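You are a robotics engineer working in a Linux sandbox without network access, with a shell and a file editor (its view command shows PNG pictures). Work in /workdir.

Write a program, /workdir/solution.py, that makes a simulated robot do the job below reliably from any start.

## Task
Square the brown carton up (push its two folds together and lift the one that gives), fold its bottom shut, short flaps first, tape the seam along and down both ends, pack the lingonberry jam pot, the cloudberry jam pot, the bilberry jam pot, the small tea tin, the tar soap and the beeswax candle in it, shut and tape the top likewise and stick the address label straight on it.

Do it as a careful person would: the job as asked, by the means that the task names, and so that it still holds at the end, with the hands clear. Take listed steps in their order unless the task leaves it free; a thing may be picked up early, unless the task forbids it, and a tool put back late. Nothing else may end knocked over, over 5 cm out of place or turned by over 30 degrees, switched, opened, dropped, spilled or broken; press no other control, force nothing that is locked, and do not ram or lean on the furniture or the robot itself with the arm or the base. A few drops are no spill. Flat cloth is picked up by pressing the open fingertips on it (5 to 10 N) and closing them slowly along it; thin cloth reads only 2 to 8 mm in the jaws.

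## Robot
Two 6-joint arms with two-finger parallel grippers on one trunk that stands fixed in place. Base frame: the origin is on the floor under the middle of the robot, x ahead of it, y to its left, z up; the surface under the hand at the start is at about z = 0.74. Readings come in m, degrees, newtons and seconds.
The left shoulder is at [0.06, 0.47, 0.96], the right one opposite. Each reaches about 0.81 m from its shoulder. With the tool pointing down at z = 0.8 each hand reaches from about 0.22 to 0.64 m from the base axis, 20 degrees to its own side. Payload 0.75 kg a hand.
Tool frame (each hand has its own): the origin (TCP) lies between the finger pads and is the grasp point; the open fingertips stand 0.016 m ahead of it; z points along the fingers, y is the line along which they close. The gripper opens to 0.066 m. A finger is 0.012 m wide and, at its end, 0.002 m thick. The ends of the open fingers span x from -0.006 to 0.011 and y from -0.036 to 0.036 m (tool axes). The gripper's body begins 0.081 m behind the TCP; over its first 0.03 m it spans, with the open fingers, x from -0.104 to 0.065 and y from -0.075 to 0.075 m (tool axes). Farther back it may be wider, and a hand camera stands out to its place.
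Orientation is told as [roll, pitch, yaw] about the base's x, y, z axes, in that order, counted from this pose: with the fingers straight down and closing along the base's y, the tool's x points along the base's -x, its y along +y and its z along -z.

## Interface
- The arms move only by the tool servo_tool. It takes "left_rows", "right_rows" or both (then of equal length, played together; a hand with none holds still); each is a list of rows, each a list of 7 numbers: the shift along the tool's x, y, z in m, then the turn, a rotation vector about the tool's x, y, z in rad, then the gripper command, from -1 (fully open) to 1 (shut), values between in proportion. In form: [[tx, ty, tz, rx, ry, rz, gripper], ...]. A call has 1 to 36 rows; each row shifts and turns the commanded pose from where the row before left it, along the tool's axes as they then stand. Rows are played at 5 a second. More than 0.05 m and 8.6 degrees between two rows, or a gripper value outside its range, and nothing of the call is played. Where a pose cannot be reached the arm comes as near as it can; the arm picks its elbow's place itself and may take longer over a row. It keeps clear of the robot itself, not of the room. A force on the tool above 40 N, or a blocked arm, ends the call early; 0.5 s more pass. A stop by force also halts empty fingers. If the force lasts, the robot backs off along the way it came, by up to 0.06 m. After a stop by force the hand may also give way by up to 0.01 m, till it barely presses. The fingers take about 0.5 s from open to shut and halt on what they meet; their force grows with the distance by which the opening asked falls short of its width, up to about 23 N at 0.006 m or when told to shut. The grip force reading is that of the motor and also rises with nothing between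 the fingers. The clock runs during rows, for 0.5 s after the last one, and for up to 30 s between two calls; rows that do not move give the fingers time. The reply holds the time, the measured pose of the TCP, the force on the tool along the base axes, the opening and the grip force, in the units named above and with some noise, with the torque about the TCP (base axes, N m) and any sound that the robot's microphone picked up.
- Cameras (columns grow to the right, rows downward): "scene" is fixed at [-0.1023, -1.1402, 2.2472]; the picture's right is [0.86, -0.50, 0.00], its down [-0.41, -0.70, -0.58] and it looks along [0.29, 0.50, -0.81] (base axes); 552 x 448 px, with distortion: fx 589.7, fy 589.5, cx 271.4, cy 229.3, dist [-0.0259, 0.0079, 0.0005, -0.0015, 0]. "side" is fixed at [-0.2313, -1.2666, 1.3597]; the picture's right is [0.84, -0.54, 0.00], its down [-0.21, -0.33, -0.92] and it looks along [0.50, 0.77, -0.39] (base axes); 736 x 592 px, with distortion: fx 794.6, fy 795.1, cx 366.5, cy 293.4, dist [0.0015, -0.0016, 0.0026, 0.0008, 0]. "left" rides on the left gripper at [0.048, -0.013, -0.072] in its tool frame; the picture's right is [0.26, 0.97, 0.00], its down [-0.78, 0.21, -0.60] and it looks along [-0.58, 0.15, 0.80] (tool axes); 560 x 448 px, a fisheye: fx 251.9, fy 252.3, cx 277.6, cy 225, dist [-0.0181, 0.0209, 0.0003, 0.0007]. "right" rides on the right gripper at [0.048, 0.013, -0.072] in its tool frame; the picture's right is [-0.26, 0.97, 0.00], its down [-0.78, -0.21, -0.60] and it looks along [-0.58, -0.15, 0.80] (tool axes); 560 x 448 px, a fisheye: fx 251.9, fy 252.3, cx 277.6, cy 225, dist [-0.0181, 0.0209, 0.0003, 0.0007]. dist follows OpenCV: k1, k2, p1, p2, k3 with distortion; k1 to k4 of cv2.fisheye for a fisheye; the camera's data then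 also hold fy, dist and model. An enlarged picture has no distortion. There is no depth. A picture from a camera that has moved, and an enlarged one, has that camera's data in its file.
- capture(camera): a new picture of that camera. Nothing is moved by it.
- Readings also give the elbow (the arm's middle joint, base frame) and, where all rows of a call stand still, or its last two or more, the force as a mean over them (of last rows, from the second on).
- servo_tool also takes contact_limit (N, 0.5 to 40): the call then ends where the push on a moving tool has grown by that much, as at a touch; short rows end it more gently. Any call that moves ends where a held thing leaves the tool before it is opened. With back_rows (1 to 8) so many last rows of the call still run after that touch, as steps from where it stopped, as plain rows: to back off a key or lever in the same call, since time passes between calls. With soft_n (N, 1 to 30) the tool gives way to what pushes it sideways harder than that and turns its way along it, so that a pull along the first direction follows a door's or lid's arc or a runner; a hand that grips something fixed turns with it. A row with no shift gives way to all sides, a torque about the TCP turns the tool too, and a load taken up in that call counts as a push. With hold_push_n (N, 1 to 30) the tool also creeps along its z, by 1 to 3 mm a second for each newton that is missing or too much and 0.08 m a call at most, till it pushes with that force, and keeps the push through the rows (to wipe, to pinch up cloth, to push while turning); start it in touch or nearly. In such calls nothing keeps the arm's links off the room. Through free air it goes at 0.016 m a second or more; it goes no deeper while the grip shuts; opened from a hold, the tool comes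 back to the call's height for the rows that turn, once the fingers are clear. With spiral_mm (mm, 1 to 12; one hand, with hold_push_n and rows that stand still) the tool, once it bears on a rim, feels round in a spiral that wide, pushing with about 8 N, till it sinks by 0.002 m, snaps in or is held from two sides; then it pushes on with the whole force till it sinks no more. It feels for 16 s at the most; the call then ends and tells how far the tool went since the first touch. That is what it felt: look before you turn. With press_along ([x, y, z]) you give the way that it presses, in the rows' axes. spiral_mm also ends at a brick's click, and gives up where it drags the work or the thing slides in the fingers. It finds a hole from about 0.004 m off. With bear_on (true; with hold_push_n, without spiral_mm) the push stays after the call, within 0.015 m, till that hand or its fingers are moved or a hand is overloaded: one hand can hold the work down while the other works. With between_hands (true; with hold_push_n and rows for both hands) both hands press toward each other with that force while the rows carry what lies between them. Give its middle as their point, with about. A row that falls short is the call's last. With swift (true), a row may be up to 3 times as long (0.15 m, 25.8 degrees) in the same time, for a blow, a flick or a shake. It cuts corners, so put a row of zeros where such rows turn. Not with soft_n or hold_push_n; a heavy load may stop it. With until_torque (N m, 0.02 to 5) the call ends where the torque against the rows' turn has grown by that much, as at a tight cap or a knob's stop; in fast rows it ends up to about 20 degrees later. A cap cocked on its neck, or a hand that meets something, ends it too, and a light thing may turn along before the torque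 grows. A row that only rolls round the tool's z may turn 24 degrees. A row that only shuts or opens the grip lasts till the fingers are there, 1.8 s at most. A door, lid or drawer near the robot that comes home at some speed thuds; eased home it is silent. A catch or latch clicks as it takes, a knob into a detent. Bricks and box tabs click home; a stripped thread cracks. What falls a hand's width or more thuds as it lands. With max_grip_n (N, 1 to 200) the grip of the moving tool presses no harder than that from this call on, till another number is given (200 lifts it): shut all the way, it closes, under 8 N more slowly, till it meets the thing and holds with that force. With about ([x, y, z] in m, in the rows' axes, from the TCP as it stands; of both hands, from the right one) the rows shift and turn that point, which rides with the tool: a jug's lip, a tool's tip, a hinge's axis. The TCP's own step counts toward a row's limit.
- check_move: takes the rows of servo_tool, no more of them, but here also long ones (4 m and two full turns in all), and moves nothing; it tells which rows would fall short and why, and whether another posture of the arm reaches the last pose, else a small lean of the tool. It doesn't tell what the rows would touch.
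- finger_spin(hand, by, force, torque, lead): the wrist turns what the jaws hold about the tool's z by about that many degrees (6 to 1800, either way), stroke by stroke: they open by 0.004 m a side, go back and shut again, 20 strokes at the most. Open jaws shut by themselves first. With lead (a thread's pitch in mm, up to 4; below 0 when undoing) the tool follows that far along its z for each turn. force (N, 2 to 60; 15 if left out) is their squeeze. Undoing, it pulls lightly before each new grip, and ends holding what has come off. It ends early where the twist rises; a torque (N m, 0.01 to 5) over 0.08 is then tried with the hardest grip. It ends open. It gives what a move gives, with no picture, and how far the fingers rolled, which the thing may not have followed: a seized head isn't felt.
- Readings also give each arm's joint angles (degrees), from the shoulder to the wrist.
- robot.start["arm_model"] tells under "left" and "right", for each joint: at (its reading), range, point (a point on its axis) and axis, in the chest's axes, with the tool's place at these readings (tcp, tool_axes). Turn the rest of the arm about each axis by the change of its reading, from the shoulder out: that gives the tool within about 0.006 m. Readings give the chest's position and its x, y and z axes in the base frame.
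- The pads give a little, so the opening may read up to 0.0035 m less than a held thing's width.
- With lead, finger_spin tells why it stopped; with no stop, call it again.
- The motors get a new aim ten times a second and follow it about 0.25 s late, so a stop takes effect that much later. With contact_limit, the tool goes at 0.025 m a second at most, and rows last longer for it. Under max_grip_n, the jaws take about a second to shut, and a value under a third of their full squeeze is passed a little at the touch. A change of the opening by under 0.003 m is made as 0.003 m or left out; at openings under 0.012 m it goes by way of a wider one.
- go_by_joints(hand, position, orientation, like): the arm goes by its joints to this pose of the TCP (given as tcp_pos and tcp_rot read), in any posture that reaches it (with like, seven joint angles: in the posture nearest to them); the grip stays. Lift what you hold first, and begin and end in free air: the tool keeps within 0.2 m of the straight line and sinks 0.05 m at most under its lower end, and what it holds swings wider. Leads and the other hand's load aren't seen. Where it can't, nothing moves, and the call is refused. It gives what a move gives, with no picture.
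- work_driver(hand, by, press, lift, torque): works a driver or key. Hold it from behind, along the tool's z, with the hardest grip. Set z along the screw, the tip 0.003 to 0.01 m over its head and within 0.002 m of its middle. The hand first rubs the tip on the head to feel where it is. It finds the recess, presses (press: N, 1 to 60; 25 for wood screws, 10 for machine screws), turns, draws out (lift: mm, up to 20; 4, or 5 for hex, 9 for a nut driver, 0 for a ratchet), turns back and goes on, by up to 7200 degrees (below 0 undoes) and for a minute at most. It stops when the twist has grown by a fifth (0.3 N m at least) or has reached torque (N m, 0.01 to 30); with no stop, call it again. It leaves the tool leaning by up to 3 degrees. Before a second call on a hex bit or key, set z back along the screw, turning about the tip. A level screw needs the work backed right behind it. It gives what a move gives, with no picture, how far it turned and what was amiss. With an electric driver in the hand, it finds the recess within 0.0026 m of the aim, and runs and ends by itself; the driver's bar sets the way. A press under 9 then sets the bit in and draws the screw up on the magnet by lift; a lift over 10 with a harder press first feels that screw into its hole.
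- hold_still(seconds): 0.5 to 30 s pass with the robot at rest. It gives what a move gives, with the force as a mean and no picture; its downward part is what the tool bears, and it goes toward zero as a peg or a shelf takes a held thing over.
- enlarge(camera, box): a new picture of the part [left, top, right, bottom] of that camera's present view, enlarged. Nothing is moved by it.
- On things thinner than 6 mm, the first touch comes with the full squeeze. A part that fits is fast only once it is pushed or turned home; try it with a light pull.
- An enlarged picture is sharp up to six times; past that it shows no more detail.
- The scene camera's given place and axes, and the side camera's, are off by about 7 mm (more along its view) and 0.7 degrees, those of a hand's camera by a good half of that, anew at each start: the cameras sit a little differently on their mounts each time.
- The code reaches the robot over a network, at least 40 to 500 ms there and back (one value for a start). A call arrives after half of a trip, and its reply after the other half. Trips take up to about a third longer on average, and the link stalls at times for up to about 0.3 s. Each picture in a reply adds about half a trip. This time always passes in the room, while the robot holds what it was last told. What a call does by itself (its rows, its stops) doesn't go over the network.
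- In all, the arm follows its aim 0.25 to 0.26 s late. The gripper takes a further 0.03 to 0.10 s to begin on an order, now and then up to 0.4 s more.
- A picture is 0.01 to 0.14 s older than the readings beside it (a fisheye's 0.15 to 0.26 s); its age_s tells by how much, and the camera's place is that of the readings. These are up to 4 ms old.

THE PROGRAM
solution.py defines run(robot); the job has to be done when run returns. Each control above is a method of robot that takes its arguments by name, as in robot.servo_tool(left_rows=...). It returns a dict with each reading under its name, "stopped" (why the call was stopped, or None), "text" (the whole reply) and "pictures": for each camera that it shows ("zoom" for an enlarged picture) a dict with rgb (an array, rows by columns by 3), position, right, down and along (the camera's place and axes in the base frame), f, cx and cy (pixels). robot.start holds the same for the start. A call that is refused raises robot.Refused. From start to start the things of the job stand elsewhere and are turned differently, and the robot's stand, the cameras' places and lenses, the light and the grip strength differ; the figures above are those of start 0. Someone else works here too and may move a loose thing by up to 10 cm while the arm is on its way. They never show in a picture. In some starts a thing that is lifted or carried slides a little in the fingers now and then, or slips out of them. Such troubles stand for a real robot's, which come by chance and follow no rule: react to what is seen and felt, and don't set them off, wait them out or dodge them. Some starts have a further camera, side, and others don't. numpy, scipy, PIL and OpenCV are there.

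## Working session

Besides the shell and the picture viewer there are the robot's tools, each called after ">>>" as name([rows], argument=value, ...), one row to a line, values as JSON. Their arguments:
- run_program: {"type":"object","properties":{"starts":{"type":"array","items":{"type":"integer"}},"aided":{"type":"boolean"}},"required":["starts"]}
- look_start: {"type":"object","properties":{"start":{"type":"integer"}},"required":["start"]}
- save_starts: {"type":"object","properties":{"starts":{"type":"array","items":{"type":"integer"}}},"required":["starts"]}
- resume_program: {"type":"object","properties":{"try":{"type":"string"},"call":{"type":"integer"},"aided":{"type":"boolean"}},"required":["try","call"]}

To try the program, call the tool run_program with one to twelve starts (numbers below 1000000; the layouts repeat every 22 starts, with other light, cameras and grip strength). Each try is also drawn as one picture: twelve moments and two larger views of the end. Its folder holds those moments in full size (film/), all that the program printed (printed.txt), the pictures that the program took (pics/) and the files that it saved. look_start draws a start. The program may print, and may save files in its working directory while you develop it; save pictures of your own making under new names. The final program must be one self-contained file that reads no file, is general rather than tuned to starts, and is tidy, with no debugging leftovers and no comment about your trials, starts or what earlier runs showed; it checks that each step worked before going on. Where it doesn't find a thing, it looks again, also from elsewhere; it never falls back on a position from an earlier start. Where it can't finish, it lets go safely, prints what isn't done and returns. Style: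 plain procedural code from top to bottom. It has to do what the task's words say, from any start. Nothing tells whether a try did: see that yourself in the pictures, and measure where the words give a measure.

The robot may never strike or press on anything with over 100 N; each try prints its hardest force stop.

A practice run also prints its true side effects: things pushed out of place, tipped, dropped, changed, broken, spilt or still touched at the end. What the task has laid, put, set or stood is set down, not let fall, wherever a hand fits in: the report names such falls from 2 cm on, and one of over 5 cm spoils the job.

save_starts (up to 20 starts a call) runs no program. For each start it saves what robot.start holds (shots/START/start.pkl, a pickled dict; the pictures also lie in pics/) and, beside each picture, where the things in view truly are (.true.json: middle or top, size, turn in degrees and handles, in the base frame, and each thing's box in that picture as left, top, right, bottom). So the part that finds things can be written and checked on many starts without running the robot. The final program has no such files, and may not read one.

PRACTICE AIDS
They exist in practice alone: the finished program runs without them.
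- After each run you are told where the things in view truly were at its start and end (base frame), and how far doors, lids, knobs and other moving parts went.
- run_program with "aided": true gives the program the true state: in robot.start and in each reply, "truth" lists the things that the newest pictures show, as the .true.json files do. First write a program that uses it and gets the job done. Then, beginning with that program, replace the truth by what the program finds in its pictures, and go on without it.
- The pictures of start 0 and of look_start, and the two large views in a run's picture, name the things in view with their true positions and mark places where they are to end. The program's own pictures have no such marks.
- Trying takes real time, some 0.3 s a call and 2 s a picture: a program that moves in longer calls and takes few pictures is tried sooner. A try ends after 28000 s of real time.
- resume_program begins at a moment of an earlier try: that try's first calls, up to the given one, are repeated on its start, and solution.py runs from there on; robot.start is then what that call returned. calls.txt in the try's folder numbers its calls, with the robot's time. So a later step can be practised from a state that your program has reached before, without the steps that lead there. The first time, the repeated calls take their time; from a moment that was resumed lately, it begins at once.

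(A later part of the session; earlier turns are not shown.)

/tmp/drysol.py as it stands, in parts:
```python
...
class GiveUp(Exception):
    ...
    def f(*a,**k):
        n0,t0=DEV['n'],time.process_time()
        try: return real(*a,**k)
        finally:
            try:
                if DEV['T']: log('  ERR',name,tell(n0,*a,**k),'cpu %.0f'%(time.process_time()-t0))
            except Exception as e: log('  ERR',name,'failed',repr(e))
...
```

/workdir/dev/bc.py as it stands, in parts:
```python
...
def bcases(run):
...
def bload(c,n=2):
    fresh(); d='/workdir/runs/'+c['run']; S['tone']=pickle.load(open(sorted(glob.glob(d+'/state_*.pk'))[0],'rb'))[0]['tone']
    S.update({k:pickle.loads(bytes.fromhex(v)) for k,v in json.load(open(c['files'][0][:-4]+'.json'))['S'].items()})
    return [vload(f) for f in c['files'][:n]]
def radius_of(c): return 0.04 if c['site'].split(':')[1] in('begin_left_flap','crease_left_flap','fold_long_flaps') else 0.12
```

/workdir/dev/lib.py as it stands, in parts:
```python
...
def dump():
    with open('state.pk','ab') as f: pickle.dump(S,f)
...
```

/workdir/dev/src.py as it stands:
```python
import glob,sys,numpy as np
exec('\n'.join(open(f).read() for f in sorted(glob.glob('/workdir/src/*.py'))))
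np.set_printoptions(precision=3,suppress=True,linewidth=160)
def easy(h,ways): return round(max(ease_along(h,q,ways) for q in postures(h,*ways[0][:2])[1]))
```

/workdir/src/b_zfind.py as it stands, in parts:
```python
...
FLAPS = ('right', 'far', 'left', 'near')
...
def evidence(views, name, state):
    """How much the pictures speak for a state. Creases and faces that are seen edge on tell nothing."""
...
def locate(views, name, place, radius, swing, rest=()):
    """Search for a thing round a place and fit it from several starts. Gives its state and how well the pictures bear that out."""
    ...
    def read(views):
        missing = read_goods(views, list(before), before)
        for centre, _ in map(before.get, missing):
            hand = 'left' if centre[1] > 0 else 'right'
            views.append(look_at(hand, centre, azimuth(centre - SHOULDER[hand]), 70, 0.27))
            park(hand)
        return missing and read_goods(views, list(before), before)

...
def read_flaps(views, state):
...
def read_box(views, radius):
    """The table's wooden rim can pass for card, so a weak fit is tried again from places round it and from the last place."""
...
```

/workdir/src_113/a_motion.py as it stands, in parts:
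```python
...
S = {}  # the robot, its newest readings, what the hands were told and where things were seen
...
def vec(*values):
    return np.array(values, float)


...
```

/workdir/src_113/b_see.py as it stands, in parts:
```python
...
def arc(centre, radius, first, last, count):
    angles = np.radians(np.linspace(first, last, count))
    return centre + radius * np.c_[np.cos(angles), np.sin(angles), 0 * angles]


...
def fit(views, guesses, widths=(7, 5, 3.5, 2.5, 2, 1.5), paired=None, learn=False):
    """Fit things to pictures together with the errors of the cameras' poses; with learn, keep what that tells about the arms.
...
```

```bash
cd /workdir && sed -n '/^def read_flaps/,$p' src/b_zfind.py && cat dev/tbc.py dev/bc.py
```

```text
def read_flaps(views, state):
    shut = min(S['flaps'].values()) >= 90
    for _ in range(2):
        for k in (0, 2) if shut else (0, 2, 1, 3):
            state = scan_angle(views, 'box', state, 4 + k, [*range(30, 61, 6), 90] if shut else range(-18, 103, 6))
        state, support = fit(views, {'box': state}, (3, 2, 1.5))['box']
    return state, support


def read_box(views, radius):
    """The table's wooden rim can pass for card, so a weak fit is tried again from places round it and from the last place."""
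    (c, az), angles = S['box'], [90, *(S['flaps'][k] for k in FLAPS)]
    found = [read_flaps(views, locate(views, 'box', S['box'], radius, 15, angles)[0])]
    if found[0][1] < 0.85:
        x, y, turned = found[0][0][:3]
        starts = [vec(*c[:2], az, *angles)] + [vec(*p[:2], turned, *angles) for p in arc(vec(x, y, 0), 0.022, 0, 315, 8)]
        fits = [fit(views, {'box': start})['box'][0] for start in starts]
        found.append(read_flaps(views, max(fits, key=lambda state: evidence(views, 'box', state))))
    return max(found, key=lambda f: evidence(views, 'box', f[0]))


def find_box(hands=HANDS, radius=0.12, **flaps):
    """Look at the box and its upper flaps, which should now have these angles. A busy hand looks from where it is."""
    S['flaps'].update(flaps)
    (c, az), views = S['box'], []
    middle = c + (S['crease'] + FLAP * (S['flaps']['right'] < 45)) / 2 * Z
    for aside in (45, 85):
        views += [look_at(hand, middle, az + side * aside, pitch, 0.34) if hand in hands else look(hand)
                  for hand, side, pitch in zip(HANDS, (-1, 1), (52, 60))]
        if 'left' in hands:
            park('left')
        state, support = read_box(views, radius)
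        log('   box', state, round(support, 2))
        if support > 0.55:
            S['box'], S['flaps'] = place_of(state), dict(zip(FLAPS, state[4:]))
            return
    raise GiveUp('the box is not seen to stand')
exec(open('/workdir/dev/bc.py').read())
part=int(sys.argv[1]); C=[]
for d in sorted(glob.glob('/workdir/runs/10[0-2]_start*')+glob.glob('/workdir/runs/114_start*')):
    C+=[c for c in bcases(os.path.basename(d)) if c['err']>7.5 or ('114' in c['run'] and c['site'].endswith(('fold_long_flaps','put_gun_back')))]
for c in C[part::2]:
    V=bload(c); t=time.process_time(); s,sup=read_box(V,radius_of(c))
    fe=[abs(a-b) for a,b in zip(s[4:],c['flaps']) if b is not None]
    print(c['run'].replace('_start',':'),c['site'],'old %.0f new %.0f'%(c['err'],1000*np.linalg.norm(s[:2]-c['true'])),'sup %.2f'%sup,'flaps',np.round(fe).astype(int),'cpu %.0f'%(time.process_time()-t),flush=True)
# find_box cases from shadow runs
exec(open('/workdir/dev/off.py').read())
import re
def bcases(run):
    d='/workdir/runs/'+run; L=open(d+'/log.txt').read().split('\n'); F={num(f):f for f in glob.glob(d+'/p[0-9]*t.png') if f.endswith(('_left.png','_right.png'))}
    out=[]; last=st=''; n=0; n0=0; k=0
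    for l in L:
        if l.startswith('===='): st=l.split()[1]
        m=re.match(r'\[(\d+)\] t\d+ (?:T )?(\w+):',l)
        if m:
            n=int(m[1])
            if m[2] not in ('look_at','park','travel','let_up','lift_off','press_down'): last=m[2]
            if m[2]=='look_at': nl=n
        if l.startswith('   box ['): k+=1
        m=re.search(r'ERR find_box ([-+]\d+),([-+]\d+),([-+.\d]+).* f\S+/(\S+) n\S+/(\S+) l\S+/(\S+) r\S+/(\S+) at \[(.*)\] (\S+)',l)
        if m:
            fs=[F[j] for j in sorted(F) if j<=nl+1][-2*k:]; at=np.array(m[8].split(),float)
            out.append(dict(run=run,site=st[:8]+':'+last,files=fs,true=at-vec(int(m[1]),int(m[2]))/1000,az=float(m[9])-float(m[3]),err=np.hypot(int(m[1]),int(m[2])),
                flaps=[None if m[j]=='?' else float(m[j]) for j in (7,4,6,5)]))
        if 'ERR find_box' in l: k=0
    return out
def bload(c,n=2):
    fresh(); d='/workdir/runs/'+c['run']; S['tone']=pickle.load(open(sorted(glob.glob(d+'/state_*.pk'))[0],'rb'))[0]['tone']
    S.update({k:pickle.loads(bytes.fromhex(v)) for k,v in json.load(open(c['files'][0][:-4]+'.json'))['S'].items()})
    return [vload(f) for f in c['files'][:n]]
def radius_of(c): return 0.04 if c['site'].split(':')[1] in('begin_left_flap','crease_left_flap','fold_long_flaps') else 0.12
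```

```bash
cd /workdir && sed -n 1,156p src/b_zfind.py && sed -n '/^def search/,$p' src/b_see.py
```

```text
# ---------------------------------------------------------------- finding things

SURVEY = {  # x, y, azimuth and pitch of the hands for a first look round
    'left': ((0.34, 0.28, 0, 90), (0.42, 0.18, 0, 72), (0.3, 0.04, 0, 90), (0.44, 0.2, -90, 55), (0.4, 0.0, -70, 60)),
    'right': ((0.34, -0.8, 0, 90), (0.42, -0.62, 0, 72), (0.34, -0.5, 0, 90), (0.42, -0.45, -90, 65), (0.45, -0.38, 0, 55),
              (0.42, -0.27, 0, 72), (0.3, -0.17, 0, 90), (0.42, -0.25, 80, 55))}
LANDMARKS = {  # a height on the thing, its colour there and the azimuths to try
    'flat': (0.005, 'card', range(-150, 30, 5)), 'gun': (0.05, 'orange', range(-180, 180, 6)),
    'label': (0.075, 'white', range(-90, 90, 6)), 'sheet': (0.005, 'white', range(-20, 21, 4)),
    'tar soap': (0.026, 'card', range(-90, 90, 12)), 'beeswax candle': (0.05, 'yellow', [0])}
TABLE_SIZE = vec(0.7, 1.3)
FLAPS = ('right', 'far', 'left', 'near')
ALL_OPEN, ALL_SHUT = dict.fromkeys(FLAPS, 0), dict.fromkeys(FLAPS, 90)


def grid(*axes):
    return np.stack(np.meshgrid(*axes, indexing='ij'), axis=-1).reshape(-1, len(axes)).astype(float)


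def around(centre, radius, step):
    return vec(centre[0], centre[1], TABLE) + grid(*2 * [np.arange(-radius, radius + 1e-6, step)], [0])


def place_of(state):
    return vec(state[0], state[1], TABLE), float(state[2])


def spot(views, name, spots):
    """The best rating for a landmark among spots on the table, and its state."""
    height, colour, azimuths = LANDMARKS[name]
    near = sum(pixels(cv2.dilate(in_sight(view, colour), np.ones((13, 13))), project(view, spots + height * Z)) for view in views)
    if near.max() < 0.8:
        return 0, None
    return best_state(views, name, spots[near >= 0.8], azimuths)


def take_bearings(views):
    """Find the landmarks picture by picture, then let those seen more than once tell the arms' offsets."""
    spots, guesses, paired = grid(np.arange(0.22, 0.86, 0.008), np.arange(-1, 0.5, 0.008), [TABLE]), {}, []
    for name in ('flat', 'gun', 'label', 'beeswax candle'):
        sightings = []
        for view in views:
            rating, state = spot([view], name, spots)
            if rating > 0.45:
                state, support = fit([view], {name: state})[name]
                sightings += [(rating * support, state, match(view, name, state, 1.5))] if support > 0.6 else []
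        if sightings:
            guesses[name] = best = max(sightings, key=lambda s: s[0])[1]
            paired += [m for _, state, m in sightings if np.linalg.norm(state[:2] - best[:2]) < 0.07 and abs(state[2] - best[2]) < 20]
    found = fit(views, guesses, paired=paired, learn=True) if guesses else {}
    return {name: state for name, (state, support) in found.items() if support > 0.5}


def find_table(views):
    """The table's near right corner: where a top of its size covers the most of its colour."""
    xs, ys = np.arange(0.1, 1.1, 0.005), np.arange(-1.25, 0.65, 0.005)
    spots = grid(xs, ys, [TABLE])
    seen = sum(pixels(view['free'], project(view, spots)) for view in views)
    red = sum(pixels(in_sight(view, 'table'), project(view, spots)) for view in views)
    sums = cv2.integral((np.minimum(red / (seen + 0.2), 0.6) - 0.3 * np.minimum(seen, 1)).reshape(len(xs), -1))
    i, j = np.round(TABLE_SIZE / 0.005).astype(int)
    covered = sums[i:, j:] - sums[:-i, j:] - sums[i:, :-j] + sums[:-i, :-j]
    if covered.max() < 0.03 * i * j:
        raise GiveUp('the table is not to be seen')
    return vec(xs[0], ys[0]) + 0.005 * (np.array(np.unravel_index(covered.argmax(), covered.shape)) - 0.5)


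def table_spots(margin):
    return grid(*[np.arange(low + margin, low + size - margin, 0.005) for low, size in zip(S['table'], TABLE_SIZE)], [TABLE])


def side_colours(views, place):
    """How much of a can's side is seen in each good's colour."""
    shares, seen = np.zeros(len(GOODS)), 1
    for view in views:
        way = view['eye'] - vec(place[0], place[1], TABLE)
        heights = [h for h in np.arange(0.006, 0.05, 0.004) if (0.065 - h) * np.linalg.norm(way[:2]) > 0.006 * way[2]]
        if heights:
            side = np.concatenate([arc(vec(place[0], place[1], TABLE + h), 0.021, azimuth(way) - 60, azimuth(way) + 60, 7) for h in heights])
            uv = project(view, side)
            shares += [pixels(view[colour], uv) @ pixels(view['free'], uv) for _, _, colour in GOODS.values()]
            seen += (pixels(view['free'], uv) * (1 - pixels(view['white'], uv))).sum()
    return dict(zip(GOODS, shares / seen))


def lid_share(views, place):
    """How much of a can's top is bright and unlike the table, as all lids are."""
    top, lid, seen = arc(place + (TABLE + 0.062) * Z, 0.012, 0, 315, 8), 0.5, 0.5
    for view in views:
        uv = project(view, top)
        lid += pixels(view['free'], uv) @ (1 - np.max([pixels(view[colour], uv) for colour in ('table', 'red', 'dark')], axis=0))
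        seen += pixels(view['free'], uv).sum()
    return lid / seen


def spot_cans(views, names, spots, before):
    """Where the round goods of these names stand among spots, as far as they are seen. Most stand where they stood."""
    places, peaks = spots * (1, 1, 0), []
    rating = search(views, 'cloudberry jam pot', np.median(places, axis=0), places)
    while rating.max() > 0.2 and len(peaks) < 10:
        peaks.append((places[rating.argmax()], rating.max() * min(1, 1.3 * lid_share(views, places[rating.argmax()]))))
        rating[np.linalg.norm(places - peaks[-1][0], axis=1) < 0.045] = 0
    scores = np.zeros((len(names), len(peaks)))
    for j, (place, good) in enumerate(peaks):
        colours = side_colours(views, place)
        stayed = [name for name, (centre, _) in before.items() if np.linalg.norm((centre - place)[:2]) < 0.015]
        scores[:, j] = [good * (0.25 + colours[name] + 0.2 * (name in stayed)) for name in names]
    return {names[i]: peaks[j][0] for i, j in zip(*linear_sum_assignment(-scores)) if scores[i, j] > 0.11}


def right_way_round(views, state):
    """The flat carton's state, or its half turn: the slits between the flaps lie 0.15 m from the first fold."""
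    def brightness(s):
        (c, az), lows = place_of(s), []
        points = c + 0.009 * Z + grid(np.arange(0.037, 0.056, 0.002), [-0.1, -0.085, -0.07, 0.07, 0.085, 0.1]) @ axes_of(az)
        for view in views:
            uv = project(view, points).reshape(-1, 6, 2)
            lows += list(pixels(view['tint'], uv)[..., 2].min(axis=0)[pixels(view['free'], uv).min(axis=0) > 0.9])
        return np.mean(lows) if lows else 4.4

    return min(state, state + vec(*0.15 * heading(state[2])[:2], 180), key=brightness)


def shading(view, name, state):
    """How well the carton's faces cover the picture's card: their outsides are lit, the walls' insides dark."""
    faces, painted = [face for _, face in shape(name, state, view['eye'])], np.zeros(view['free'].shape, np.uint8)
    for k in np.argsort([-np.linalg.norm(face.mean(axis=0) - view['eye']) for face in faces]):
        corners, share = faces[k], np.linspace(0, 0.8, 5)[:, None, None]
        outline = project(view, corners + share * (np.roll(corners, -1, axis=0) - corners)).transpose(1, 0, 2).reshape(-1, 2)
        outside = np.cross(corners[1] - corners[0], corners[3] - corners[0]) @ (view['eye'] - corners[0]) > 0
        cv2.fillPoly(painted, [outline.round().astype(np.int32)], 1 if outside else 2 if k % 3 == 1 else 3)
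    card, dark = view['carton'] / 255, view['dark'] / 255
    likes = (2 * card - 1, 2 * np.maximum(card, dark) - 1, dark)
    return sum((like * view['free'])[painted == k + 1].sum() for k, like in enumerate(likes))


def evidence(views, name, state):
    """How much the pictures speak for a state. Creases and faces that are seen edge on tell nothing."""
    total = 0
    for view in views:
        m = match(view, name, state, 2)
        total += (m['weight'] - 0.42) @ (np.clip(m['breadth'] / 10 - 0.4, 0, 1) * (m['rim'] | m['loose']))
        total += shading(view, name, state) / 150 if name in ('carton', 'box') else 0
    return total


def locate(views, name, place, radius, swing, rest=()):
    """Search for a thing round a place and fit it from several starts. Gives its state and how well the pictures bear that out."""
    step = min(0.01, radius / 6)
    rating, state = best_state(views, name, around(place[0], radius, step), place[1] + np.arange(-swing, swing + 1, 5), rest)
    starts = [best_state(views, name, around(state, 3 * step, step), [state[2] + turned], rest)[1] for turned in (-12, -6, 6, 12) if swing]
    fits = [(*found, evidence(views, name, found[0])) for found in (fit(views, {name: start})[name] for start in [state, *starts])]
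    state, support, _ = max(fits, key=lambda f: f[2])
    return fit(views, {name: state}, (2, 1.5))[name][0], min(support, 2 * rating)


def search(views, name, state, spots):
    """Rate spots for a thing that is turned as in state, from 0 to 1, by the colours' contrast across its outline."""
    if len(spots) > 4000:
        return np.concatenate([search(views, name, state, part) for part in np.array_split(spots, 2)])
    total, count = np.zeros(len(spots)), np.zeros(len(spots))
    for view in views:
        place_camera(view, S['offsets'][view['hand']])
        edges = edge_points(view, name, state)
        rim = np.flatnonzero(edges['rim'])
        rim = rim[::len(rim) // 40 + 1]
        out = pixel_gradient(view, edges['point'][rim], edges['normal'][rim])
        out *= (0.011 if name in ('flat', 'carton', 'box', 'sheet') else 0.005) / np.linalg.norm(out, axis=1)[:, None]
        eye, centre, places = (p[..., 0] + 1j * p[..., 1] for p in (view['eye'], state, spots))
        swing = np.exp(1j * np.angle((eye - places) / (eye - centre)) * (name in CANS))
        probes = (edges['point'][rim] + np.array([-out, 1.4 * out]))[..., None, :]
        flat = (probes[..., 0] + 1j * probes[..., 1] - centre) * swing + places
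        inside, outside = project(view, np.stack([flat.real, flat.imag, probes[..., 2] + 0 * flat.real], axis=-1))
        seen = pixels(view['free'], inside) * pixels(view['free'], outside) / max(len(rim), 1)
        total += (seen * (colour_at(view, edges['colour'][rim], inside) - colour_at(view, edges['colour'][rim], outside))).sum(axis=0)
        count += seen.sum(axis=0)
    return total / np.maximum(count, 0.8 + 0.1 * count)


def best_state(views, name, spots, azimuths, rest=()):
    """The best rating among spots and azimuths, and its state. A second round takes the outline as it looks there."""
    for _ in range(2):
        ratings = np.array([search(views, name, vec(*np.median(spots, axis=0)[:2], az, *rest), spots) for az in azimuths])
        row, column = np.unravel_index(ratings.argmax(), ratings.shape)
        state, spots = vec(*spots[column, :2], azimuths[row], *rest), spots[column] + grid(*2 * [np.arange(-0.015, 0.016, 0.005)], [0])
    return ratings.max(), state


def match(view, name, state, width):
    """Pair a thing's edge points with the picture's edges within about width pixels."""
    edges = edge_points(view, name, state)
    seen = pixels(view['free'], edges['uv']) > 0.9
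    edges = {key: values[seen] for key, values in edges.items()}
    steps = np.arange(-2.5 * width - 2.5, 2.5 * width + 2.6, 0.5)
    line = edges['uv'][:, None] + steps[:, None] * edges['normal'][:, None]
    tint, colour = pixels(view['tint'], line), colour_at(view, edges['colour'], line)
    change = np.linalg.norm((tint[:, 5:-3] - tint[:, 3:-5]) * (1.5, 1.5, 0.7), axis=2)
    peak = change[:, 1:-1] * (change[:, 1:-1] >= change[:, 2:]) * (change[:, 1:-1] > change[:, :-2])
    pull = peak ** 2 / (peak ** 2 + 0.1 ** 2) * (0.25 + 0.75 * colour[:, :-10]) * (1 - 0.55 * edges['rim'][:, None] * colour[:, 10:])
    pull *= np.exp(-0.5 * (steps[5:-5] / width) ** 2) * pixels(view['free'], line[:, 5:-5])
    offset = pull @ steps[5:-5] / (pull.sum(axis=1) + 1e-9)
    return dict(edges, view=view, name=name, target=edges['uv'] + offset[:, None] * edges['normal'],
                weight=pull.sum(axis=1) / (pull.sum(axis=1) + 0.25))


def linearise(m, state):
    """How far a match's points miss their targets, and how that changes with the state and with the camera's pose."""
    view, points = m['view'], []
    for change in np.r_[np.zeros((1, len(state))), 1e-5 * np.eye(len(state))]:
        corners = np.concatenate([face for _, face in shape(m['name'], state + change, view['eye'])])
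        points.append(corners[m['first']] * (1 - m['share']) + corners[m['second']] * m['share'])
    g = pixel_gradient(view, points[0], m['normal'])
    miss = ((m['target'] - project(view, points[0])) * m['normal']).sum(axis=1)
    return miss, ((np.array(points[1:]) - points[0]) * g).sum(axis=2).T * 1e5, -np.c_[g, np.cross(points[0] - view['eye'], g)]


def fit(views, guesses, widths=(7, 5, 3.5, 2.5, 2, 1.5), paired=None, learn=False):
    """Fit things to pictures together with the errors of the cameras' poses; with learn, keep what that tells about the arms.

    Gives each thing's state and the share of its outline that the pictures bear out."""
    spreads = [vec(0.03, 0.03, 15, 5, 12, 12, 12, 12)[:len(state)] for state in guesses.values()]
    start = np.concatenate([*S['offsets'].values(), np.zeros(6 * len(views)), *guesses.values()])
    sureness = block_diag(np.linalg.inv(S['doubt']), np.diag(np.concatenate([PICTURE_SPREAD] * len(views) + spreads) ** -2))
    ends = np.cumsum([15, 15] + [6] * len(views) + [len(state) for state in guesses.values()])
    slots = dict(zip([*HANDS, *map(id, views), *guesses], np.split(np.arange(len(start)), ends)))
    x = start.copy()
    for width in [*([None] * 4 if paired else []), *widths]:
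        for view in views:
            place_camera(view, x[slots[view['hand']]], x[slots[id(view)]])
        matches = [match(view, name, x[slots[name]], width) for view in views for name in guesses] if width else paired
        H, b = sureness.copy(), sureness @ (start - x)
        for m in matches:
            miss, by_state, by_camera = linearise(m, x[slots[m['name']]])
            J = np.c_[by_state, by_camera, by_camera @ m['view']['effects']]
            used = np.r_[slots[m['name']], slots[id(m['view'])], slots[m['view']['hand']]]
            weight = m['weight'] / (9 + 0.2 * np.mean(miss ** 2) if len(miss) and not width else 9)
            H[np.ix_(used, used)] += J.T @ (J * weight[:, None])
            b[used] += J.T @ (weight * miss)
        x = x + np.linalg.solve(H, b)
    if learn:
        S['offsets'] = {hand: x[slots[hand]] for hand in HANDS}
        S['doubt'] = np.linalg.inv(H)[:30, :30] + 0.005 * first_doubt()
    rims = {name: np.concatenate([m['weight'][m['rim']] for m in matches if m['name'] == name]) for name in guesses}
    return {name: (x[slots[name]], rims[name].sum() / (0.75 * len(rims[name]) + 3)) for name in guesses}
```

```bash
cd /workdir && sed -n '/^def crease_short_flap/,$p' src/d_carton.py && cat src/z_run.py
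```

```text
def crease_short_flap(height, end):
    """Fold a short flap right in, so that it springs back only half way."""
    steps = [(0, 0.06), (0, 0.015)] + [(a, np.interp(a, [30, 60], [-0.013, -0.007])) for a in np.linspace(0, 98, 11)]
    steps += [(80, 0.005), (60, 0.02), (55, 0.12)]
    path = [(far_flap_pose if end > 0 else near_flap_pose)(*short_crease(height, end), *step) for step in steps]
    if end > 0:  # the fingertip can catch in the card, so it leaves over the flap's edge
        p, R, _ = path[-4]
        path[-3:-1] = [(p - back * R[:, 2] + 0.3 * back * short_crease(height, end)[1], R) for back in (0.035, 0.07)]
    travel('right', *path)
    go('right', path[1])
    go('right', *path[2:-3], speed=0.04)
    go('right', *path[-3:], speed=0.08)


def left_flap_path(c, az, height):
    """The left fingers fold their long flap by its edge and let it spring back."""
    e, f = axes_of(az)
    steps = [(0, 0.06), (0, 0.02)] + [(a, -0.009) for a in (2, 12, 22, 33, 45, 55, 65, 75, 83)] + [(72, 0.02), (58, 0.04), (45, 0.055)]
    return [long_flap_pose(c + SHORT * f + 0.078 * e + height * Z, -f, a, lift, np.interp(a, [2, 22, 33], [0.02, 0.027, 0.025]),
                           np.interp(a, [45, 90], [4, 10])) for a, lift in steps]


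def press_left_flap(height):
    """The left fingertips press their flap flat, short of the seam."""
    c, az = S['box']
    e, f = axes_of(az)
    crease, R = c + SHORT * f + 0.072 * e + height * Z, pointing(az - 80, 32, 180)
    path = [(on_flap(crease, -f, a, 0.045) + lift * Z - R @ UNDER_TIP, R, SHUT)
            for a, lift in ((44, 0.07), (44, 0.022), (44, 0), (52, -0.003), (61, -0.005), (70, -0.007), (80, -0.009), (90, -0.012))]
    if np.linalg.norm(tool('left')[0] - path[0][0]) > 0.12:
        travel('left', raised(path[0], 0.03), *path, lid_pose(height, -0.065, 0.02, 0))
    go('left', *path[:2], speed=0.1)
    trim('left')
    go('left', *path[2:], speed=0.05)


def begin_left_flap(height):
    """The right hand holds both short flaps down till the left long flap leans over them.

    The left fingers press on that flap's edge all the while, which also keeps the box from sliding."""
    f, long_path = heading(S['box'][1] + 90), left_flap_path(*S['box'], height)
    travel('left', (long_path[0][0] + 0.08 * f, *long_path[0][1:]), *long_path)
    path = [short_flaps_pose(height, *step) for step in (
        (0.036, 0.17, 30), (0.036, 0.12, 30), (0.052, 0.078, 32), (0.062, 0.05, 35), (0.064, 0.03, 42),
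        (0.065, 0.012, 50), (0.062, -0.004, 56), (0.058, -0.016, 58))]
    away = [(path[-1][0] + up * Z - aside * f, *path[-1][1:]) for up, aside in ((0.07, 0.008), (0.15, 0.03), (0.22, 0.15))]
    travel('right', *path, *away)
    move(left=long_path[:2], right=path[1:2], speed=0.1)
    trim('left')
    trim('right')
    go('left', long_path[2], speed=0.04)
    go('right', *path[2:], speed=0.04)
    peek(height)
    go('left', *long_path[3:6], speed=0.03, rest=3)
    peek(height)
    go('right', away[0], speed=0.06, rest=0)
    go('right', *away[1:], rest=0)


def crease_left_flap(height):
    """Fold the left flap the rest of the way, so that it keeps the short flaps down by itself."""
    path = left_flap_path(*S['box'], height)
    go('left', *path[6:11], speed=0.05, rest=3)
    go('left', *path[11:], speed=0.08)


def fold_long_flaps(height):
    """Press the left flap flat, fold the right one, and hand both over to the left fingertips."""
    press_left_flap(height)
    peek(height)
    c, az = S['box']
    e, f = axes_of(az)
    steps = [(0, 0.06), (0, 0.015)] + [(a, -0.007) for a in range(0, 81, 10)] + [(88, -0.002)]
    path = [long_flap_pose(c - SHORT * f + 0.012 * e + height * Z, f, a, lift, 0.025) for a, lift in steps]
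    travel('right', (path[0][0] - 0.04 * f, *path[0][1:]), *path)
    go('right', *path[:2])
    trim('right')
    go('right', *path[2:], speed=0.04)
    press_down('right', 7, 0 * Z, rest=6)
    peek(height)
    go('left', *[lid_pose(height, *step) for step in ((0.072, -0.035, 0.045), (-0.065, -0.04, 0.045), (-0.065, 0.02, 0.035), (-0.065, 0.02, 0.015))])
    hold_lid(height, -0.065, 0.02)
    let_up('right')
    shift('right', 0.06 * Z - 0.1 * f)


def short_flaps_caught():
    return S['flaps']['left'] > 21 and S['flaps']['far'] > 66


def catch_short_flaps(height):
    """Fold the short flaps and get the left long flap over them."""
    bring_box(*S['box place'])
    for name, end in 2 * (('far', 1), ('near', -1)):
        if S['flaps'][name] < 40:
            crease_short_flap(height, end)
            find_box(['right'], **{name: 55})
    begin_left_flap(height)
    find_box(['right'], 0.04, far=85, near=85, left=35)
    if short_flaps_caught():
        crease_left_flap(height)
        find_box(['right'], 0.04, left=45)


def shut_flaps():
    """Fold the short flaps, then the long ones. The left hand is left holding them down."""
    for _ in range(4):
        if not short_flaps_caught():
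            catch_short_flaps(S['crease'])
        if short_flaps_caught():
            fold_long_flaps(S['crease'])
            find_box(['right'], 0.04, **ALL_SHUT)
            if S['flaps']['right'] > 75:
                return
        let_up('left', 0.1)
        shift('left', 0.04 * Z + 0.08 * heading(S['box'][1] + 90))
        find_box(far=55, near=55, left=0, right=0)
    raise GiveUp('the flaps could not be shut')
# ---------------------------------------------------------------- the job

def let_go():
    """Take the hands off the work, put the gun back and park them."""
    for hand in HANDS:
        if tool(hand)[0][2] < 1:
            if not (hand == 'right' and S.get('gun in hand')):
                set_grip(hand, OPEN)
            lift_off(hand, 0.12)
    if S.get('gun in hand') and holding_gun():
        go('right', roller_pose(-0.05, -0.2, 0.07, 10))
        put_gun_back()
    for hand in HANDS:
        park(hand)


def shut_top():
    S['box place'] = S['top place']
    park('left')
    splay_flaps(['left', 'right'])  # so that the short ones pass between them
    find_box()
    shut_flaps()


def run(robot):
    begin(robot)
    steps = [('finding the things', survey), ('making room', clear_work_area), ('squaring the carton up', square_up),
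             ('standing it up', stand_up), ('folding its bottom shut', shut_flaps), ('taping its bottom', tape_seam),
             ('turning it over', turn_over), ('packing it', pack), ('folding its top shut', shut_top),
             ('taping its top', tape_seam), ('labelling it', stick_label)]
    try:
        while steps:
            steps[0][1]()
            del steps[0]
        print('The box is packed, taped and labelled.')
    except (GiveUp, robot.Refused) as trouble:
        print(f'Stopped: {trouble}. Not done: ' + ', '.join(name for name, _ in steps) + '.')
    try:
        let_go()
    except (GiveUp, robot.Refused) as trouble:
        print(f'The hands could not be parked: {trouble}.')
```

```bash
cd /workdir && cat > /tmp/t1.py <<'EOF'
exec(open('/workdir/dev/bc.py').read())
C=[]
for d in sorted(glob.glob('/workdir/runs/114_start*')+glob.glob('/workdir/runs/102_start*')):
    C+=[c for c in bcases(os.path.basename(d)) if c['site'].endswith('fold_long_flaps')]
for c in C:
    V=bload(c); pc,paz=S['box']
    print(c['run'],c['site'],len(c['files']),'old %.0f'%c['err'],'prior %.0f'%(1000*np.linalg.norm(pc[:2]-c['true'])),'daz %.1f'%(paz-c['az']), os.path.basename(c['files'][0]),os.path.basename(c['files'][1]))
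EOF
python3 /tmp/t1.py; sed -n '/^def tape_seam/,$p' src/e_tape.py
```

```text
102_start100 shut_fla:fold_long_flaps 2 old 4 prior 9 daz 1.8 p259_shut_flaps_left.png p263_shut_flaps_right.png
102_start100 shut_top:fold_long_flaps 2 old 2 prior 4 daz 0.1 p675_shut_top_left.png p678_shut_top_right.png
102_start101 shut_fla:fold_long_flaps 2 old 4 prior 3 daz 0.2 p299_shut_flaps_left.png p303_shut_flaps_right.png
102_start102 shut_fla:fold_long_flaps 2 old 2 prior 4 daz -0.8 p273_shut_flaps_left.png p277_shut_flaps_right.png
102_start102 shut_top:fold_long_flaps 2 old 0 prior 1 daz 0.2 p620_shut_top_left.png p623_shut_top_right.png
102_start103 shut_fla:fold_long_flaps 2 old 1 prior 2 daz 0.2 p316_shut_flaps_left.png p320_shut_flaps_right.png
102_start103 shut_top:fold_long_flaps 2 old 1 prior 4 daz 0.2 p661_shut_top_left.png p664_shut_top_right.png
102_start84 shut_fla:fold_long_flaps 2 old 2 prior 6 daz -0.7 p257_shut_flaps_left.png p261_shut_flaps_right.png
102_start84 shut_top:fold_long_flaps 2 old 1 prior 3 daz 0.7 p674_shut_top_left.png p677_shut_top_right.png
102_start90 shut_fla:fold_long_flaps 2 old 1 prior 3 daz 0.1 p331_shut_flaps_left.png p335_shut_flaps_right.png
102_start92 shut_fla:fold_long_flaps 2 old 1 prior 2 daz -0.2 p284_shut_flaps_left.png p288_shut_flaps_right.png
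102_start92 shut_top:fold_long_flaps 2 old 4 prior 4 daz 0.1 p670_shut_top_left.png p673_shut_top_right.png
102_start97 shut_fla:fold_long_flaps 2 old 4 prior 5 daz -0.5 p233_shut_flaps_left.png p237_shut_flaps_right.png
102_start97 shut_top:fold_long_flaps 2 old 3 prior 2 daz -0.2 p605_shut_top_left.png p608_shut_top_right.png
102_start98 shut_fla:fold_long_flaps 2 old 5 prior 4 daz 1.4 p254_shut_flaps_left.png p258_shut_flaps_right.png
102_start98 shut_top:fold_long_flaps 2 old 5 prior 4 daz -0.5 p683_shut_top_left.png p686_shut_top_right.png
102_start99 shut_fla:fold_long_flaps 2 old 2 prior 3 daz 0.0 p263_shut_flaps_left.png p267_shut_flaps_right.png
102_start99 shut_top:fold_long_flaps 2 old 0 prior 1 daz 0.4 p708_shut_top_left.png p711_shut_top_right.png
114_start104 shut_fla:fold_long_flaps 2 old 1 prior 2 daz 0.4 p259_shut_flaps_left.png p263_shut_flaps_right.png
114_start104 shut_top:fold_long_flaps 2 old 15 prior 3 daz -0.2 p636_shut_top_left.png p639_shut_top_right.png
114_start105 shut_fla:fold_long_flaps 2 old 6 prior 8 daz -0.2 p288_shut_flaps_left.png p292_shut_flaps_right.png
114_start105 shut_top:fold_long_flaps 2 old 8 prior 4 daz -0.1 p689_shut_top_left.png p692_shut_top_right.png
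114_start106 shut_fla:fold_long_flaps 2 old 4 prior 3 daz 0.6 p294_shut_flaps_left.png p298_shut_flaps_right.png
114_start106 shut_top:fold_long_flaps 2 old 16 prior 5 daz 0.2 p673_shut_top_left.png p676_shut_top_right.png
114_start107 shut_fla:fold_long_flaps 2 old 2 prior 3 daz -0.1 p273_shut_flaps_left.png p277_shut_flaps_right.png
114_start107 shut_top:fold_long_flaps 2 old 2 prior 1 daz -1.0 p604_shut_top_left.png p607_shut_top_right.png
114_start108 shut_fla:fold_long_flaps 2 old 4 prior 6 daz -0.7 p237_shut_flaps_left.png p241_shut_flaps_right.png
114_start108 shut_top:fold_long_flaps 2 old 5 prior 8 daz -0.4 p612_shut_top_left.png p615_shut_top_right.png
114_start109 shut_fla:fold_long_flaps 2 old 4 prior 12 daz 0.8 p276_shut_flaps_left.png p280_shut_flaps_right.png
114_start110 shut_fla:fold_long_flaps 2 old 2 prior 13 daz -0.4 p329_shut_flaps_left.png p333_shut_flaps_right.png
114_start110 shut_top:fold_long_flaps 2 old 3 prior 2 daz 0.5 p674_shut_top_left.png p677_shut_top_right.png
114_start111 shut_fla:fold_long_flaps 2 old 3 prior 2 daz -0.2 p337_shut_flaps_left.png p341_shut_flaps_right.png
114_start111 shut_top:fold_long_flaps 2 old 3 prior 3 daz -0.5 p780_shut_top_left.png p783_shut_top_right.png
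114_start112 shut_fla:fold_long_flaps 4 old 3 prior 4 daz -0.3 p308_shut_flaps_left.png p312_shut_flaps_right.png
114_start112 shut_top:fold_long_flaps 2 old 2 prior 3 daz -0.2 p647_shut_top_left.png p650_shut_top_right.png
114_start113 shut_fla:fold_long_flaps 4 old 7 prior 8 daz -0.4 p260_shut_flaps_left.png p264_shut_flaps_right.png
def tape_seam():
    """Tape up the far wall, along the seam and down the near wall, while the left hand keeps the flaps down."""
    height, f = S['crease'], heading(S['box'][1] + 90)
    take_gun()
    lean = next(a for a in range(8, 60) if postures('right', *roller_pose(LONG + 0.02, 0, -0.02, a))[0] < 0.563)
    go('right', roller_pose(LONG + 0.02, -0.04, 0.07, lean + 8))
    settle_gun(roller_pose(LONG + 0.036, 0.008, 0.04, lean + 6), times=1, speed=0.1)
    tape_wall(1, 0.008, lean)
    wall, across, _ = roller_place()
    log('wall at', wall - LONG, across)
    go('right', roller_pose(wall + 0.012, across, 0, 15), roller_pose(wall + 0.006, across, 0.034, 12), speed=0.04, rate=15)
    find_seam(0.082, across + 0.005, 4)
    peek_roller()
    roll_along(0.028, 4)
    peek_roller()
    move_hold(height, -0.04, -0.052)
    roll_along(-0.086, 3)
    peek_roller()
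    along, across, _ = roller_place()
    let_up('right', 0.045)
    move_hold(height, -0.015, 0.005)
    go('right', roller_pose(along - 0.03, across, 0.04, 10), speed=0.05)
    S['cant'] = -8  # keeps the wrist from straightening during the cut
    settle_gun(roller_pose(-LONG - 0.036, across + 0.012, 0.03, 61), times=1)
    tape_wall(-1, across + 0.012, 61)
    cut_tape()
    let_up('left', 0.08)
    shift('left', 0.05 * Z + 0.1 * f)
    go('right', roller_pose(-0.05, -0.2, 0.07, 10))
    put_gun_back()
    find_box(**ALL_SHUT)
    if max(S['flaps']['left'], S['flaps']['right']) < 65 or not shows_tape(height):
        raise GiveUp('the tape does not hold the flaps down')
```

```bash
cd /workdir && sed -n 1,60p dev/off.py && cat > /tmp/t2.py <<'EOF'
exec(open('/workdir/dev/bc.py').read())
out=[]
for run in ('114_start104','114_start106'):
  for c in bcases(run):
    if not c['site'].endswith('fold_long_flaps'): continue
    V=bload(c); (pc,paz)=S['box']; ang=[90]*5
    s0=locate(V,'box',S['box'],0.04,15,ang)[0]
    cands={'locate':read_flaps(V,s0),'prior':read_flaps(V,fit(V,{'box':vec(*pc[:2],paz,*ang)})['box'][0]),'true':read_flaps(V,fit(V,{'box':vec(*c['true'],c['az'],*ang)},(3,2,1.5))['box'][0]),'rb':read_box(V,0.04)}
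    for k,(s,sup) in cands.items():
        print(run,c['site'],k,np.round(1000*(s[:2]-c['true'])),'%.1f'%(s[2]-c['az']),np.round(s[3:]),'sup %.2f ev %.1f'%(sup,evidence(V,'box',s)))
EOF
python3 /tmp/t2.py
```

```text
# offline harness: real perception code on saved pictures
exec(open('/workdir/dev/src.py').read()); sys.path.insert(0,'/workdir/dev'); from mont import mont
import json,pickle,os,time
def fresh(): S.clear(); S.update(offsets={h:np.zeros(15) for h in HANDS},doubt=first_doubt(),heard='',tone=dict.fromkeys(HANDS,TABLE_TONE))
def vload(f):
    global call
    p=json.load(open(f[:-4]+'.json')); p['rgb']=cv2.imread(f)[...,::-1].copy(); h='left' if f.endswith('left.png') else 'right'; S['now']=p['now']
    call=lambda *a,**k:{'pictures':{h:p}}
    v=look(h); v['file']=f; return v
def num(f): return int(os.path.basename(f).split('_')[0][1:])
def truth_near(f,span=6):
    T={}
    for g in sorted(glob.glob(os.path.dirname(f)+'/p[0-9]*.json'),key=num):
        if ('survey' in f and 'survey' in g) or ('survey' not in f and num(f)<=num(g)<=num(f)+span):
            for t in json.load(open(g))['truth'] or []: T.setdefault(t['name'].replace('brown carton ',''),t)
    return T
def draw(v,states,k=2):
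    im=cv2.resize(v['rgb'][...,::-1],None,fx=k,fy=k,interpolation=cv2.INTER_CUBIC); fr=cv2.resize(v['free'],None,fx=k,fy=k); im[fr<.5]=im[fr<.5]*0.6
    for n,s in states.items():
        m=match(v,n,s,1.5)
        for (u,w),g,r in zip(m['uv'],m['weight'],m['rim']): cv2.circle(im,(int((u+.5)*k),int((w+.5)*k)),2 if r else 1,(255,255,0) if g>.4 else (255,0,255),-1)
    return im
def pics(run,stage,h='[lr]*t'): return sorted(glob.glob(f'/workdir/runs/{run}/p*_{stage}_{h}.png'),key=num)
def log(*a): print(*a)
def true_states(T):
    o={}
    for n,t in T.items():
        k={'red tape gun':'gun','address label':'label','brown carton':'carton'}.get(n,n)
        if k in GOODS or k in('gun','label','carton'): o[k]=vec(*t['centre'][:2],t['yaw']+90*(k=='label'))
    return o
def report(T):
    out=[]
    for k,s in true_states(T).items():
        p=S['goods'].get(k) if k in GOODS else S.get(k)
        out.append(k[:4]+(' MISSING' if p is None else ' %+.0f,%+.0f'%tuple((p[0][:2]-s[:2])*1000)+('' if k in GOODS and k!=SOAP else ',%+.1f'%wrap(p[1]-s[2],180 if k==SOAP else 360))))
    return ' | '.join(out)
114_start104 shut_fla:fold_long_flaps locate [ 1. -1.] 0.4 [88. 86. 82. 89. 81.] sup 0.80 ev 312.8
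114_start104 shut_fla:fold_long_flaps prior [ 1. -1.] 0.3 [88. 87. 82. 89. 84.] sup 0.80 ev 313.1
114_start104 shut_fla:fold_long_flaps true [ 1. -1.] 0.3 [88. 86. 82. 88. 85.] sup 0.80 ev 313.0
114_start104 shut_fla:fold_long_flaps rb [-18.  -0.] 0.2 [91. 83. 85. 88. 73.] sup 0.62 ev 314.9
114_start104 shut_top:fold_long_flaps locate [-15.  -1.] -0.8 [85. 86. 89. 89. 88.] sup 0.58 ev 286.3
114_start104 shut_top:fold_long_flaps prior [-1. -1.] -0.2 [93. 86. 91. 89. 92.] sup 0.82 ev 316.3
114_start104 shut_top:fold_long_flaps true [-1. -2.] -0.1 [93. 86. 80. 89. 93.] sup 0.80 ev 298.4
114_start104 shut_top:fold_long_flaps rb [-15.  -1.] -0.8 [85. 86. 89. 89. 88.] sup 0.58 ev 286.3
114_start106 shut_fla:fold_long_flaps locate [-2. -3.] 1.0 [88. 88. 81. 90. 85.] sup 0.80 ev 296.6
114_start106 shut_fla:fold_long_flaps prior [-3.  0.] 1.0 [88. 91. 91. 89. 85.] sup 0.84 ev 288.9
114_start106 shut_fla:fold_long_flaps true [-2. -0.] 0.8 [88. 91. 82. 88. 85.] sup 0.83 ev 278.9
114_start106 shut_fla:fold_long_flaps rb [-13.  -9.] 4.3 [85. 84. 90. 88. 91.] sup 0.56 ev 310.0
114_start106 shut_top:fold_long_flaps locate [-15.  -5.] -0.2 [86. 85. 92. 91. 87.] sup 0.70 ev 314.8
114_start106 shut_top:fold_long_flaps prior [-2. -1.] 0.4 [93. 92. 85. 92. 94.] sup 0.83 ev 303.5
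114_start106 shut_top:fold_long_flaps true [-2. -1.] 0.4 [92. 92. 83. 92. 90.] sup 0.81 ev 295.4
114_start106 shut_top:fold_long_flaps rb [-2. -5.] 0.4 [93. 89. 79. 90. 93.] sup 0.80 ev 333.7
```

```bash
cd /workdir && cat > /tmp/t3.py <<'EOF'
exec(open('/workdir/dev/bc.py').read())
part=int(sys.argv[1]); C=[]; R=[]
for d in sorted(glob.glob('/workdir/runs/10[0-2]_start*')+glob.glob('/workdir/runs/114_start*')):
    C+=[c for c in bcases(os.path.basename(d)) if c['err']>7.5 or ('114' in c['run'] and c['site'].endswith(('fold_long_flaps','put_gun_back')))]
for c in C[part::2]:
    V=bload(c); (pc,az),angles=S['box'],[90,*(S['flaps'][k] for k in FLAPS)]
    def rate(start):
        s,sup=read_flaps(V,fit(V,{'box':start})['box'][0]); return s,sup,evidence(V,'box',s)
    s,sup=read_flaps(V,locate(V,'box',S['box'],radius_of(c),15,angles)[0]); F=[(s,sup,evidence(V,'box',s))]
    x,y,t=s[:3]
    F.append(rate(vec(*pc[:2],az,*angles)))
    pre=[]
    for p in arc(vec(x,y,0),0.022,0,315,8):
        s,sup=fit(V,{'box':vec(*p[:2],t,*angles)})['box']; pre.append((s,sup,evidence(V,'box',s)))
    F.append(rate(max(pre,key=lambda f:f[2])[0])); F.append(rate(max(pre,key=lambda f:f[1]*f[2])[0]))
    R.append((c,F,pre))
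    print(c['run'].replace('_start',':'),c['site'][:22],'old %.0f'%c['err'],' | '.join('%.0f s%.2f e%.0f'%(1000*np.linalg.norm(s[:2]-c['true']),sup,e) for s,sup,e in F),flush=True)
pickle.dump(R,open('/tmp/t3_%d.pk'%part,'wb'))
EOF
(python3 /tmp/t3.py 0 > /tmp/a0 2>&1 &) ; python3 /tmp/t3.py 1 > /tmp/a1 2>&1; sleep 15; sort /tmp/a0 /tmp/a1
```

```text
100:70 shut_top:slide_box old 8 9 s0.89 e343 | 10 s0.85 e339 | 8 s0.89 e348 | 8 s0.89 e349
100:70 shut_top:splay_flaps old 10 10 s0.85 e342 | 9 s0.88 e347 | 10 s0.85 e343 | 10 s0.85 e343
100:70 turn_ove:roll_box old 8 9 s0.89 e361 | 7 s0.91 e365 | 8 s0.89 e362 | 8 s0.89 e361
100:81 shut_top:splay_flaps old 8 8 s0.90 e398 | 7 s0.91 e397 | 8 s0.89 e396 | 8 s0.90 e397
100:81 turn_ove:roll_box old 9 9 s0.83 e413 | 5 s0.88 e416 | 9 s0.82 e409 | 9 s0.82 e409
100:83 shut_top:splay_flaps old 9 9 s0.89 e386 | 8 s0.92 e392 | 9 s0.89 e385 | 9 s0.89 e388
101:87 shut_top:splay_flaps old 8 8 s0.92 e394 | 6 s0.95 e399 | 8 s0.91 e392 | 8 s0.91 e392
101:89 turn_ove:roll_box old 10 10 s0.82 e393 | 6 s0.89 e404 | 9 s0.83 e394 | 9 s0.83 e394
101:90 shut_top:slide_box old 9 9 s0.85 e358 | 9 s0.84 e360 | 9 s0.85 e360 | 9 s0.85 e360
101:90 turn_ove:roll_box old 9 9 s0.81 e373 | 3 s0.75 e318 | 9 s0.81 e373 | 9 s0.81 e373
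101:91 turn_ove:roll_box old 19 19 s0.66 e347 | 2 s0.91 e419 | 9 s0.80 e401 | 9 s0.80 e401
101:94 shut_top:crease_left_f old 11 11 s0.76 e175 | 2 s0.85 e191 | 1 s0.85 e193 | 1 s0.85 e193
101:95 shut_top:splay_flaps old 8 8 s0.92 e380 | 7 s0.94 e383 | 8 s0.92 e379 | 8 s0.92 e379
102:101 shut_top:crease_short_ old 85 191 s0.24 e31 | 78 s0.19 e35 | 185 s0.26 e29 | 185 s0.26 e29
102:101 shut_top:splay_flaps old 8 8 s0.87 e382 | 5 s0.91 e391 | 8 s0.87 e382 | 8 s0.87 e382
102:102 shut_top:splay_flaps old 8 8 s0.88 e397 | 7 s0.90 e401 | 8 s0.88 e397 | 8 s0.88 e397
102:103 shut_top:splay_flaps old 9 9 s0.94 e396 | 10 s0.93 e395 | 10 s0.93 e396 | 10 s0.93 e396
102:97 shut_top:splay_flaps old 8 8 s0.89 e392 | 8 s0.90 e392 | 8 s0.90 e392 | 8 s0.90 e392
114:104 shut_fla:fold_long_fla old 1 1 s0.80 e340 | 1 s0.80 e339 | 14 s0.62 e312 | 4 s0.82 e339
114:104 shut_top:fold_long_fla old 15 15 s0.58 e313 | 1 s0.82 e350 | 2 s0.81 e331 | 2 s0.81 e331
114:104 tape_sea:put_gun_back old 13 13 s0.76 e267 | 4 s0.89 e275 | 4 s0.88 e274 | 4 s0.88 e274
114:104 tape_sea:put_gun_back old 2 2 s0.89 e253 | 12 s0.79 e224 | 1 s0.88 e255 | 1 s0.88 e255
114:104 turn_ove:roll_box old 36 36 s0.62 e336 | 21 s0.50 e229 | 12 s0.71 e356 | 12 s0.71 e356
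114:105 shut_fla:fold_long_fla old 6 6 s0.81 e371 | 6 s0.83 e390 | 6 s0.83 e388 | 6 s0.83 e388
114:105 shut_top:fold_long_fla old 8 9 s0.85 e334 | 8 s0.89 e351 | 8 s0.89 e353 | 8 s0.89 e353
114:105 tape_sea:put_gun_back old 4 4 s0.90 e254 | 3 s0.91 e254 | 3 s0.96 e243 | 3 s0.96 e245
114:105 tape_sea:put_gun_back old 5 6 s0.90 e266 | 6 s0.87 e273 | 5 s0.87 e274 | 5 s0.90 e264
114:106 shut_fla:fold_long_fla old 4 4 s0.80 e338 | 3 s0.84 e366 | 20 s0.63 e316 | 4 s0.81 e339
114:106 shut_top:fold_long_fla old 16 16 s0.70 e329 | 2 s0.83 e350 | 3 s0.82 e349 | 3 s0.82 e349
114:106 tape_sea:put_gun_back old 2 2 s0.89 e230 | 17 s0.72 e203 | 15 s0.76 e207 | 2 s0.88 e229
114:106 tape_sea:put_gun_back old 4 4 s0.87 e277 | 4 s0.87 e280 | 31 s0.54 e237 | 31 s0.54 e237
114:107 shut_fla:fold_long_fla old 2 2 s0.89 e324 | 2 s0.89 e328 | 3 s0.89 e329 | 3 s0.89 e329
114:107 shut_top:fold_long_fla old 2 2 s0.91 e348 | 2 s0.92 e362 | 14 s0.71 e322 | 2 s0.87 e328
114:107 shut_top:splay_flaps old 8 8 s0.90 e388 | 6 s0.93 e393 | 7 s0.92 e389 | 7 s0.92 e389
114:107 tape_sea:put_gun_back old 1 1 s0.94 e276 | 1 s0.94 e276 | 1 s0.94 e276 | 1 s0.94 e276
114:107 tape_sea:put_gun_back old 3 3 s0.91 e304 | 2 s0.92 e307 | 2 s0.96 e292 | 2 s0.96 e292
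114:107 turn_ove:roll_box old 8 8 s0.90 e404 | 5 s0.93 e413 | 8 s0.91 e404 | 8 s0.91 e404
114:108 shut_fla:fold_long_fla old 4 4 s0.68 e254 | 6 s0.69 e277 | 7 s0.68 e252 | 7 s0.68 e252
114:108 shut_top:fold_long_fla old 5 5 s0.71 e229 | 6 s0.72 e241 | 6 s0.70 e221 | 6 s0.70 e221
114:108 shut_top:splay_flaps old 9 9 s0.85 e384 | 8 s0.89 e389 | 8 s0.87 e386 | 8 s0.87 e386
114:108 tape_sea:put_gun_back old 4 5 s0.87 e289 | 4 s0.88 e289 | 3 s0.88 e290 | 3 s0.88 e290
114:108 tape_sea:put_gun_back old 5 5 s0.88 e266 | 3 s0.91 e260 | 4 s0.89 e257 | 4 s0.89 e257
114:109 shut_fla:crease_left_f old 15 16 s0.62 e181 | 0 s0.83 e209 | 0 s0.84 e208 | 0 s0.84 e208
114:109 shut_fla:fold_long_fla old 4 4 s0.80 e345 | 6 s0.59 e313 | 3 s0.78 e322 | 3 s0.78 e322
114:109 tape_sea:put_gun_back old 27 27 s0.55 e219 | 4 s0.82 e282 | 3 s0.86 e289 | 3 s0.86 e289
114:110 shut_fla:crease_left_f old 17 17 s0.63 e164 | 2 s0.86 e201 | 5 s0.81 e196 | 5 s0.81 e196
114:110 shut_fla:fold_long_fla old 2 2 s0.75 e339 | 4 s0.70 e323 | 4 s0.74 e305 | 4 s0.74 e305
114:110 shut_top:fold_long_fla old 3 3 s0.78 e320 | 3 s0.85 e336 | 3 s0.85 e342 | 3 s0.85 e342
114:110 tape_sea:put_gun_back old 1 1 s0.98 e272 | 1 s0.98 e280 | 1 s0.98 e271 | 1 s0.98 e271
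114:110 tape_sea:put_gun_back old 9 9 s0.78 e262 | 0 s0.89 e286 | 1 s0.89 e280 | 1 s0.89 e280
114:111 pack:slide_box old 9 9 s0.93 e402 | 9 s0.93 e405 | 9 s0.93 e404 | 9 s0.93 e404
114:111 shut_fla:fold_long_fla old 3 2 s0.86 e368 | 3 s0.83 e350 | 3 s0.83 e355 | 3 s0.83 e355
114:111 shut_top:fold_long_fla old 3 3 s0.90 e358 | 2 s0.88 e368 | 12 s0.73 e320 | 2 s0.85 e334
114:111 shut_top:splay_flaps old 12 12 s0.88 e380 | 12 s0.89 e380 | 12 s0.87 e376 | 12 s0.87 e378
114:111 tape_sea:put_gun_back old 2 2 s0.90 e291 | 2 s0.90 e291 | 2 s0.96 e285 | 2 s0.96 e285
114:111 tape_sea:put_gun_back old 2 2 s0.93 e269 | 2 s0.94 e269 | 2 s0.93 e266 | 2 s0.93 e266
114:111 turn_ove:roll_box old 10 10 s0.84 e388 | 8 s0.88 e400 | 10 s0.85 e392 | 10 s0.85 e392
114:112 shut_fla:fold_long_fla old 3 4 s0.55 e274 | 4 s0.56 e274 | 4 s0.56 e277 | 4 s0.56 e277
114:112 shut_top:fold_long_fla old 2 2 s0.72 e291 | 2 s0.73 e300 | 4 s0.72 e294 | 4 s0.72 e294
114:112 tape_sea:put_gun_back old 4 4 s0.73 e229 | 4 s0.74 e231 | 3 s0.71 e224 | 3 s0.71 e224
114:112 tape_sea:put_gun_back old 6 5 s0.89 e241 | 5 s0.90 e244 | 5 s0.90 e238 | 5 s0.89 e238
114:113 shut_fla:crease_left_f old 19 19 s0.63 e141 | 1 s0.81 e179 | 1 s0.82 e179 | 1 s0.82 e180
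114:113 shut_fla:fold_long_fla old 7 9 s0.34 e221 | 7 s0.38 e223 | 7 s0.36 e225 | 7 s0.36 e225
```

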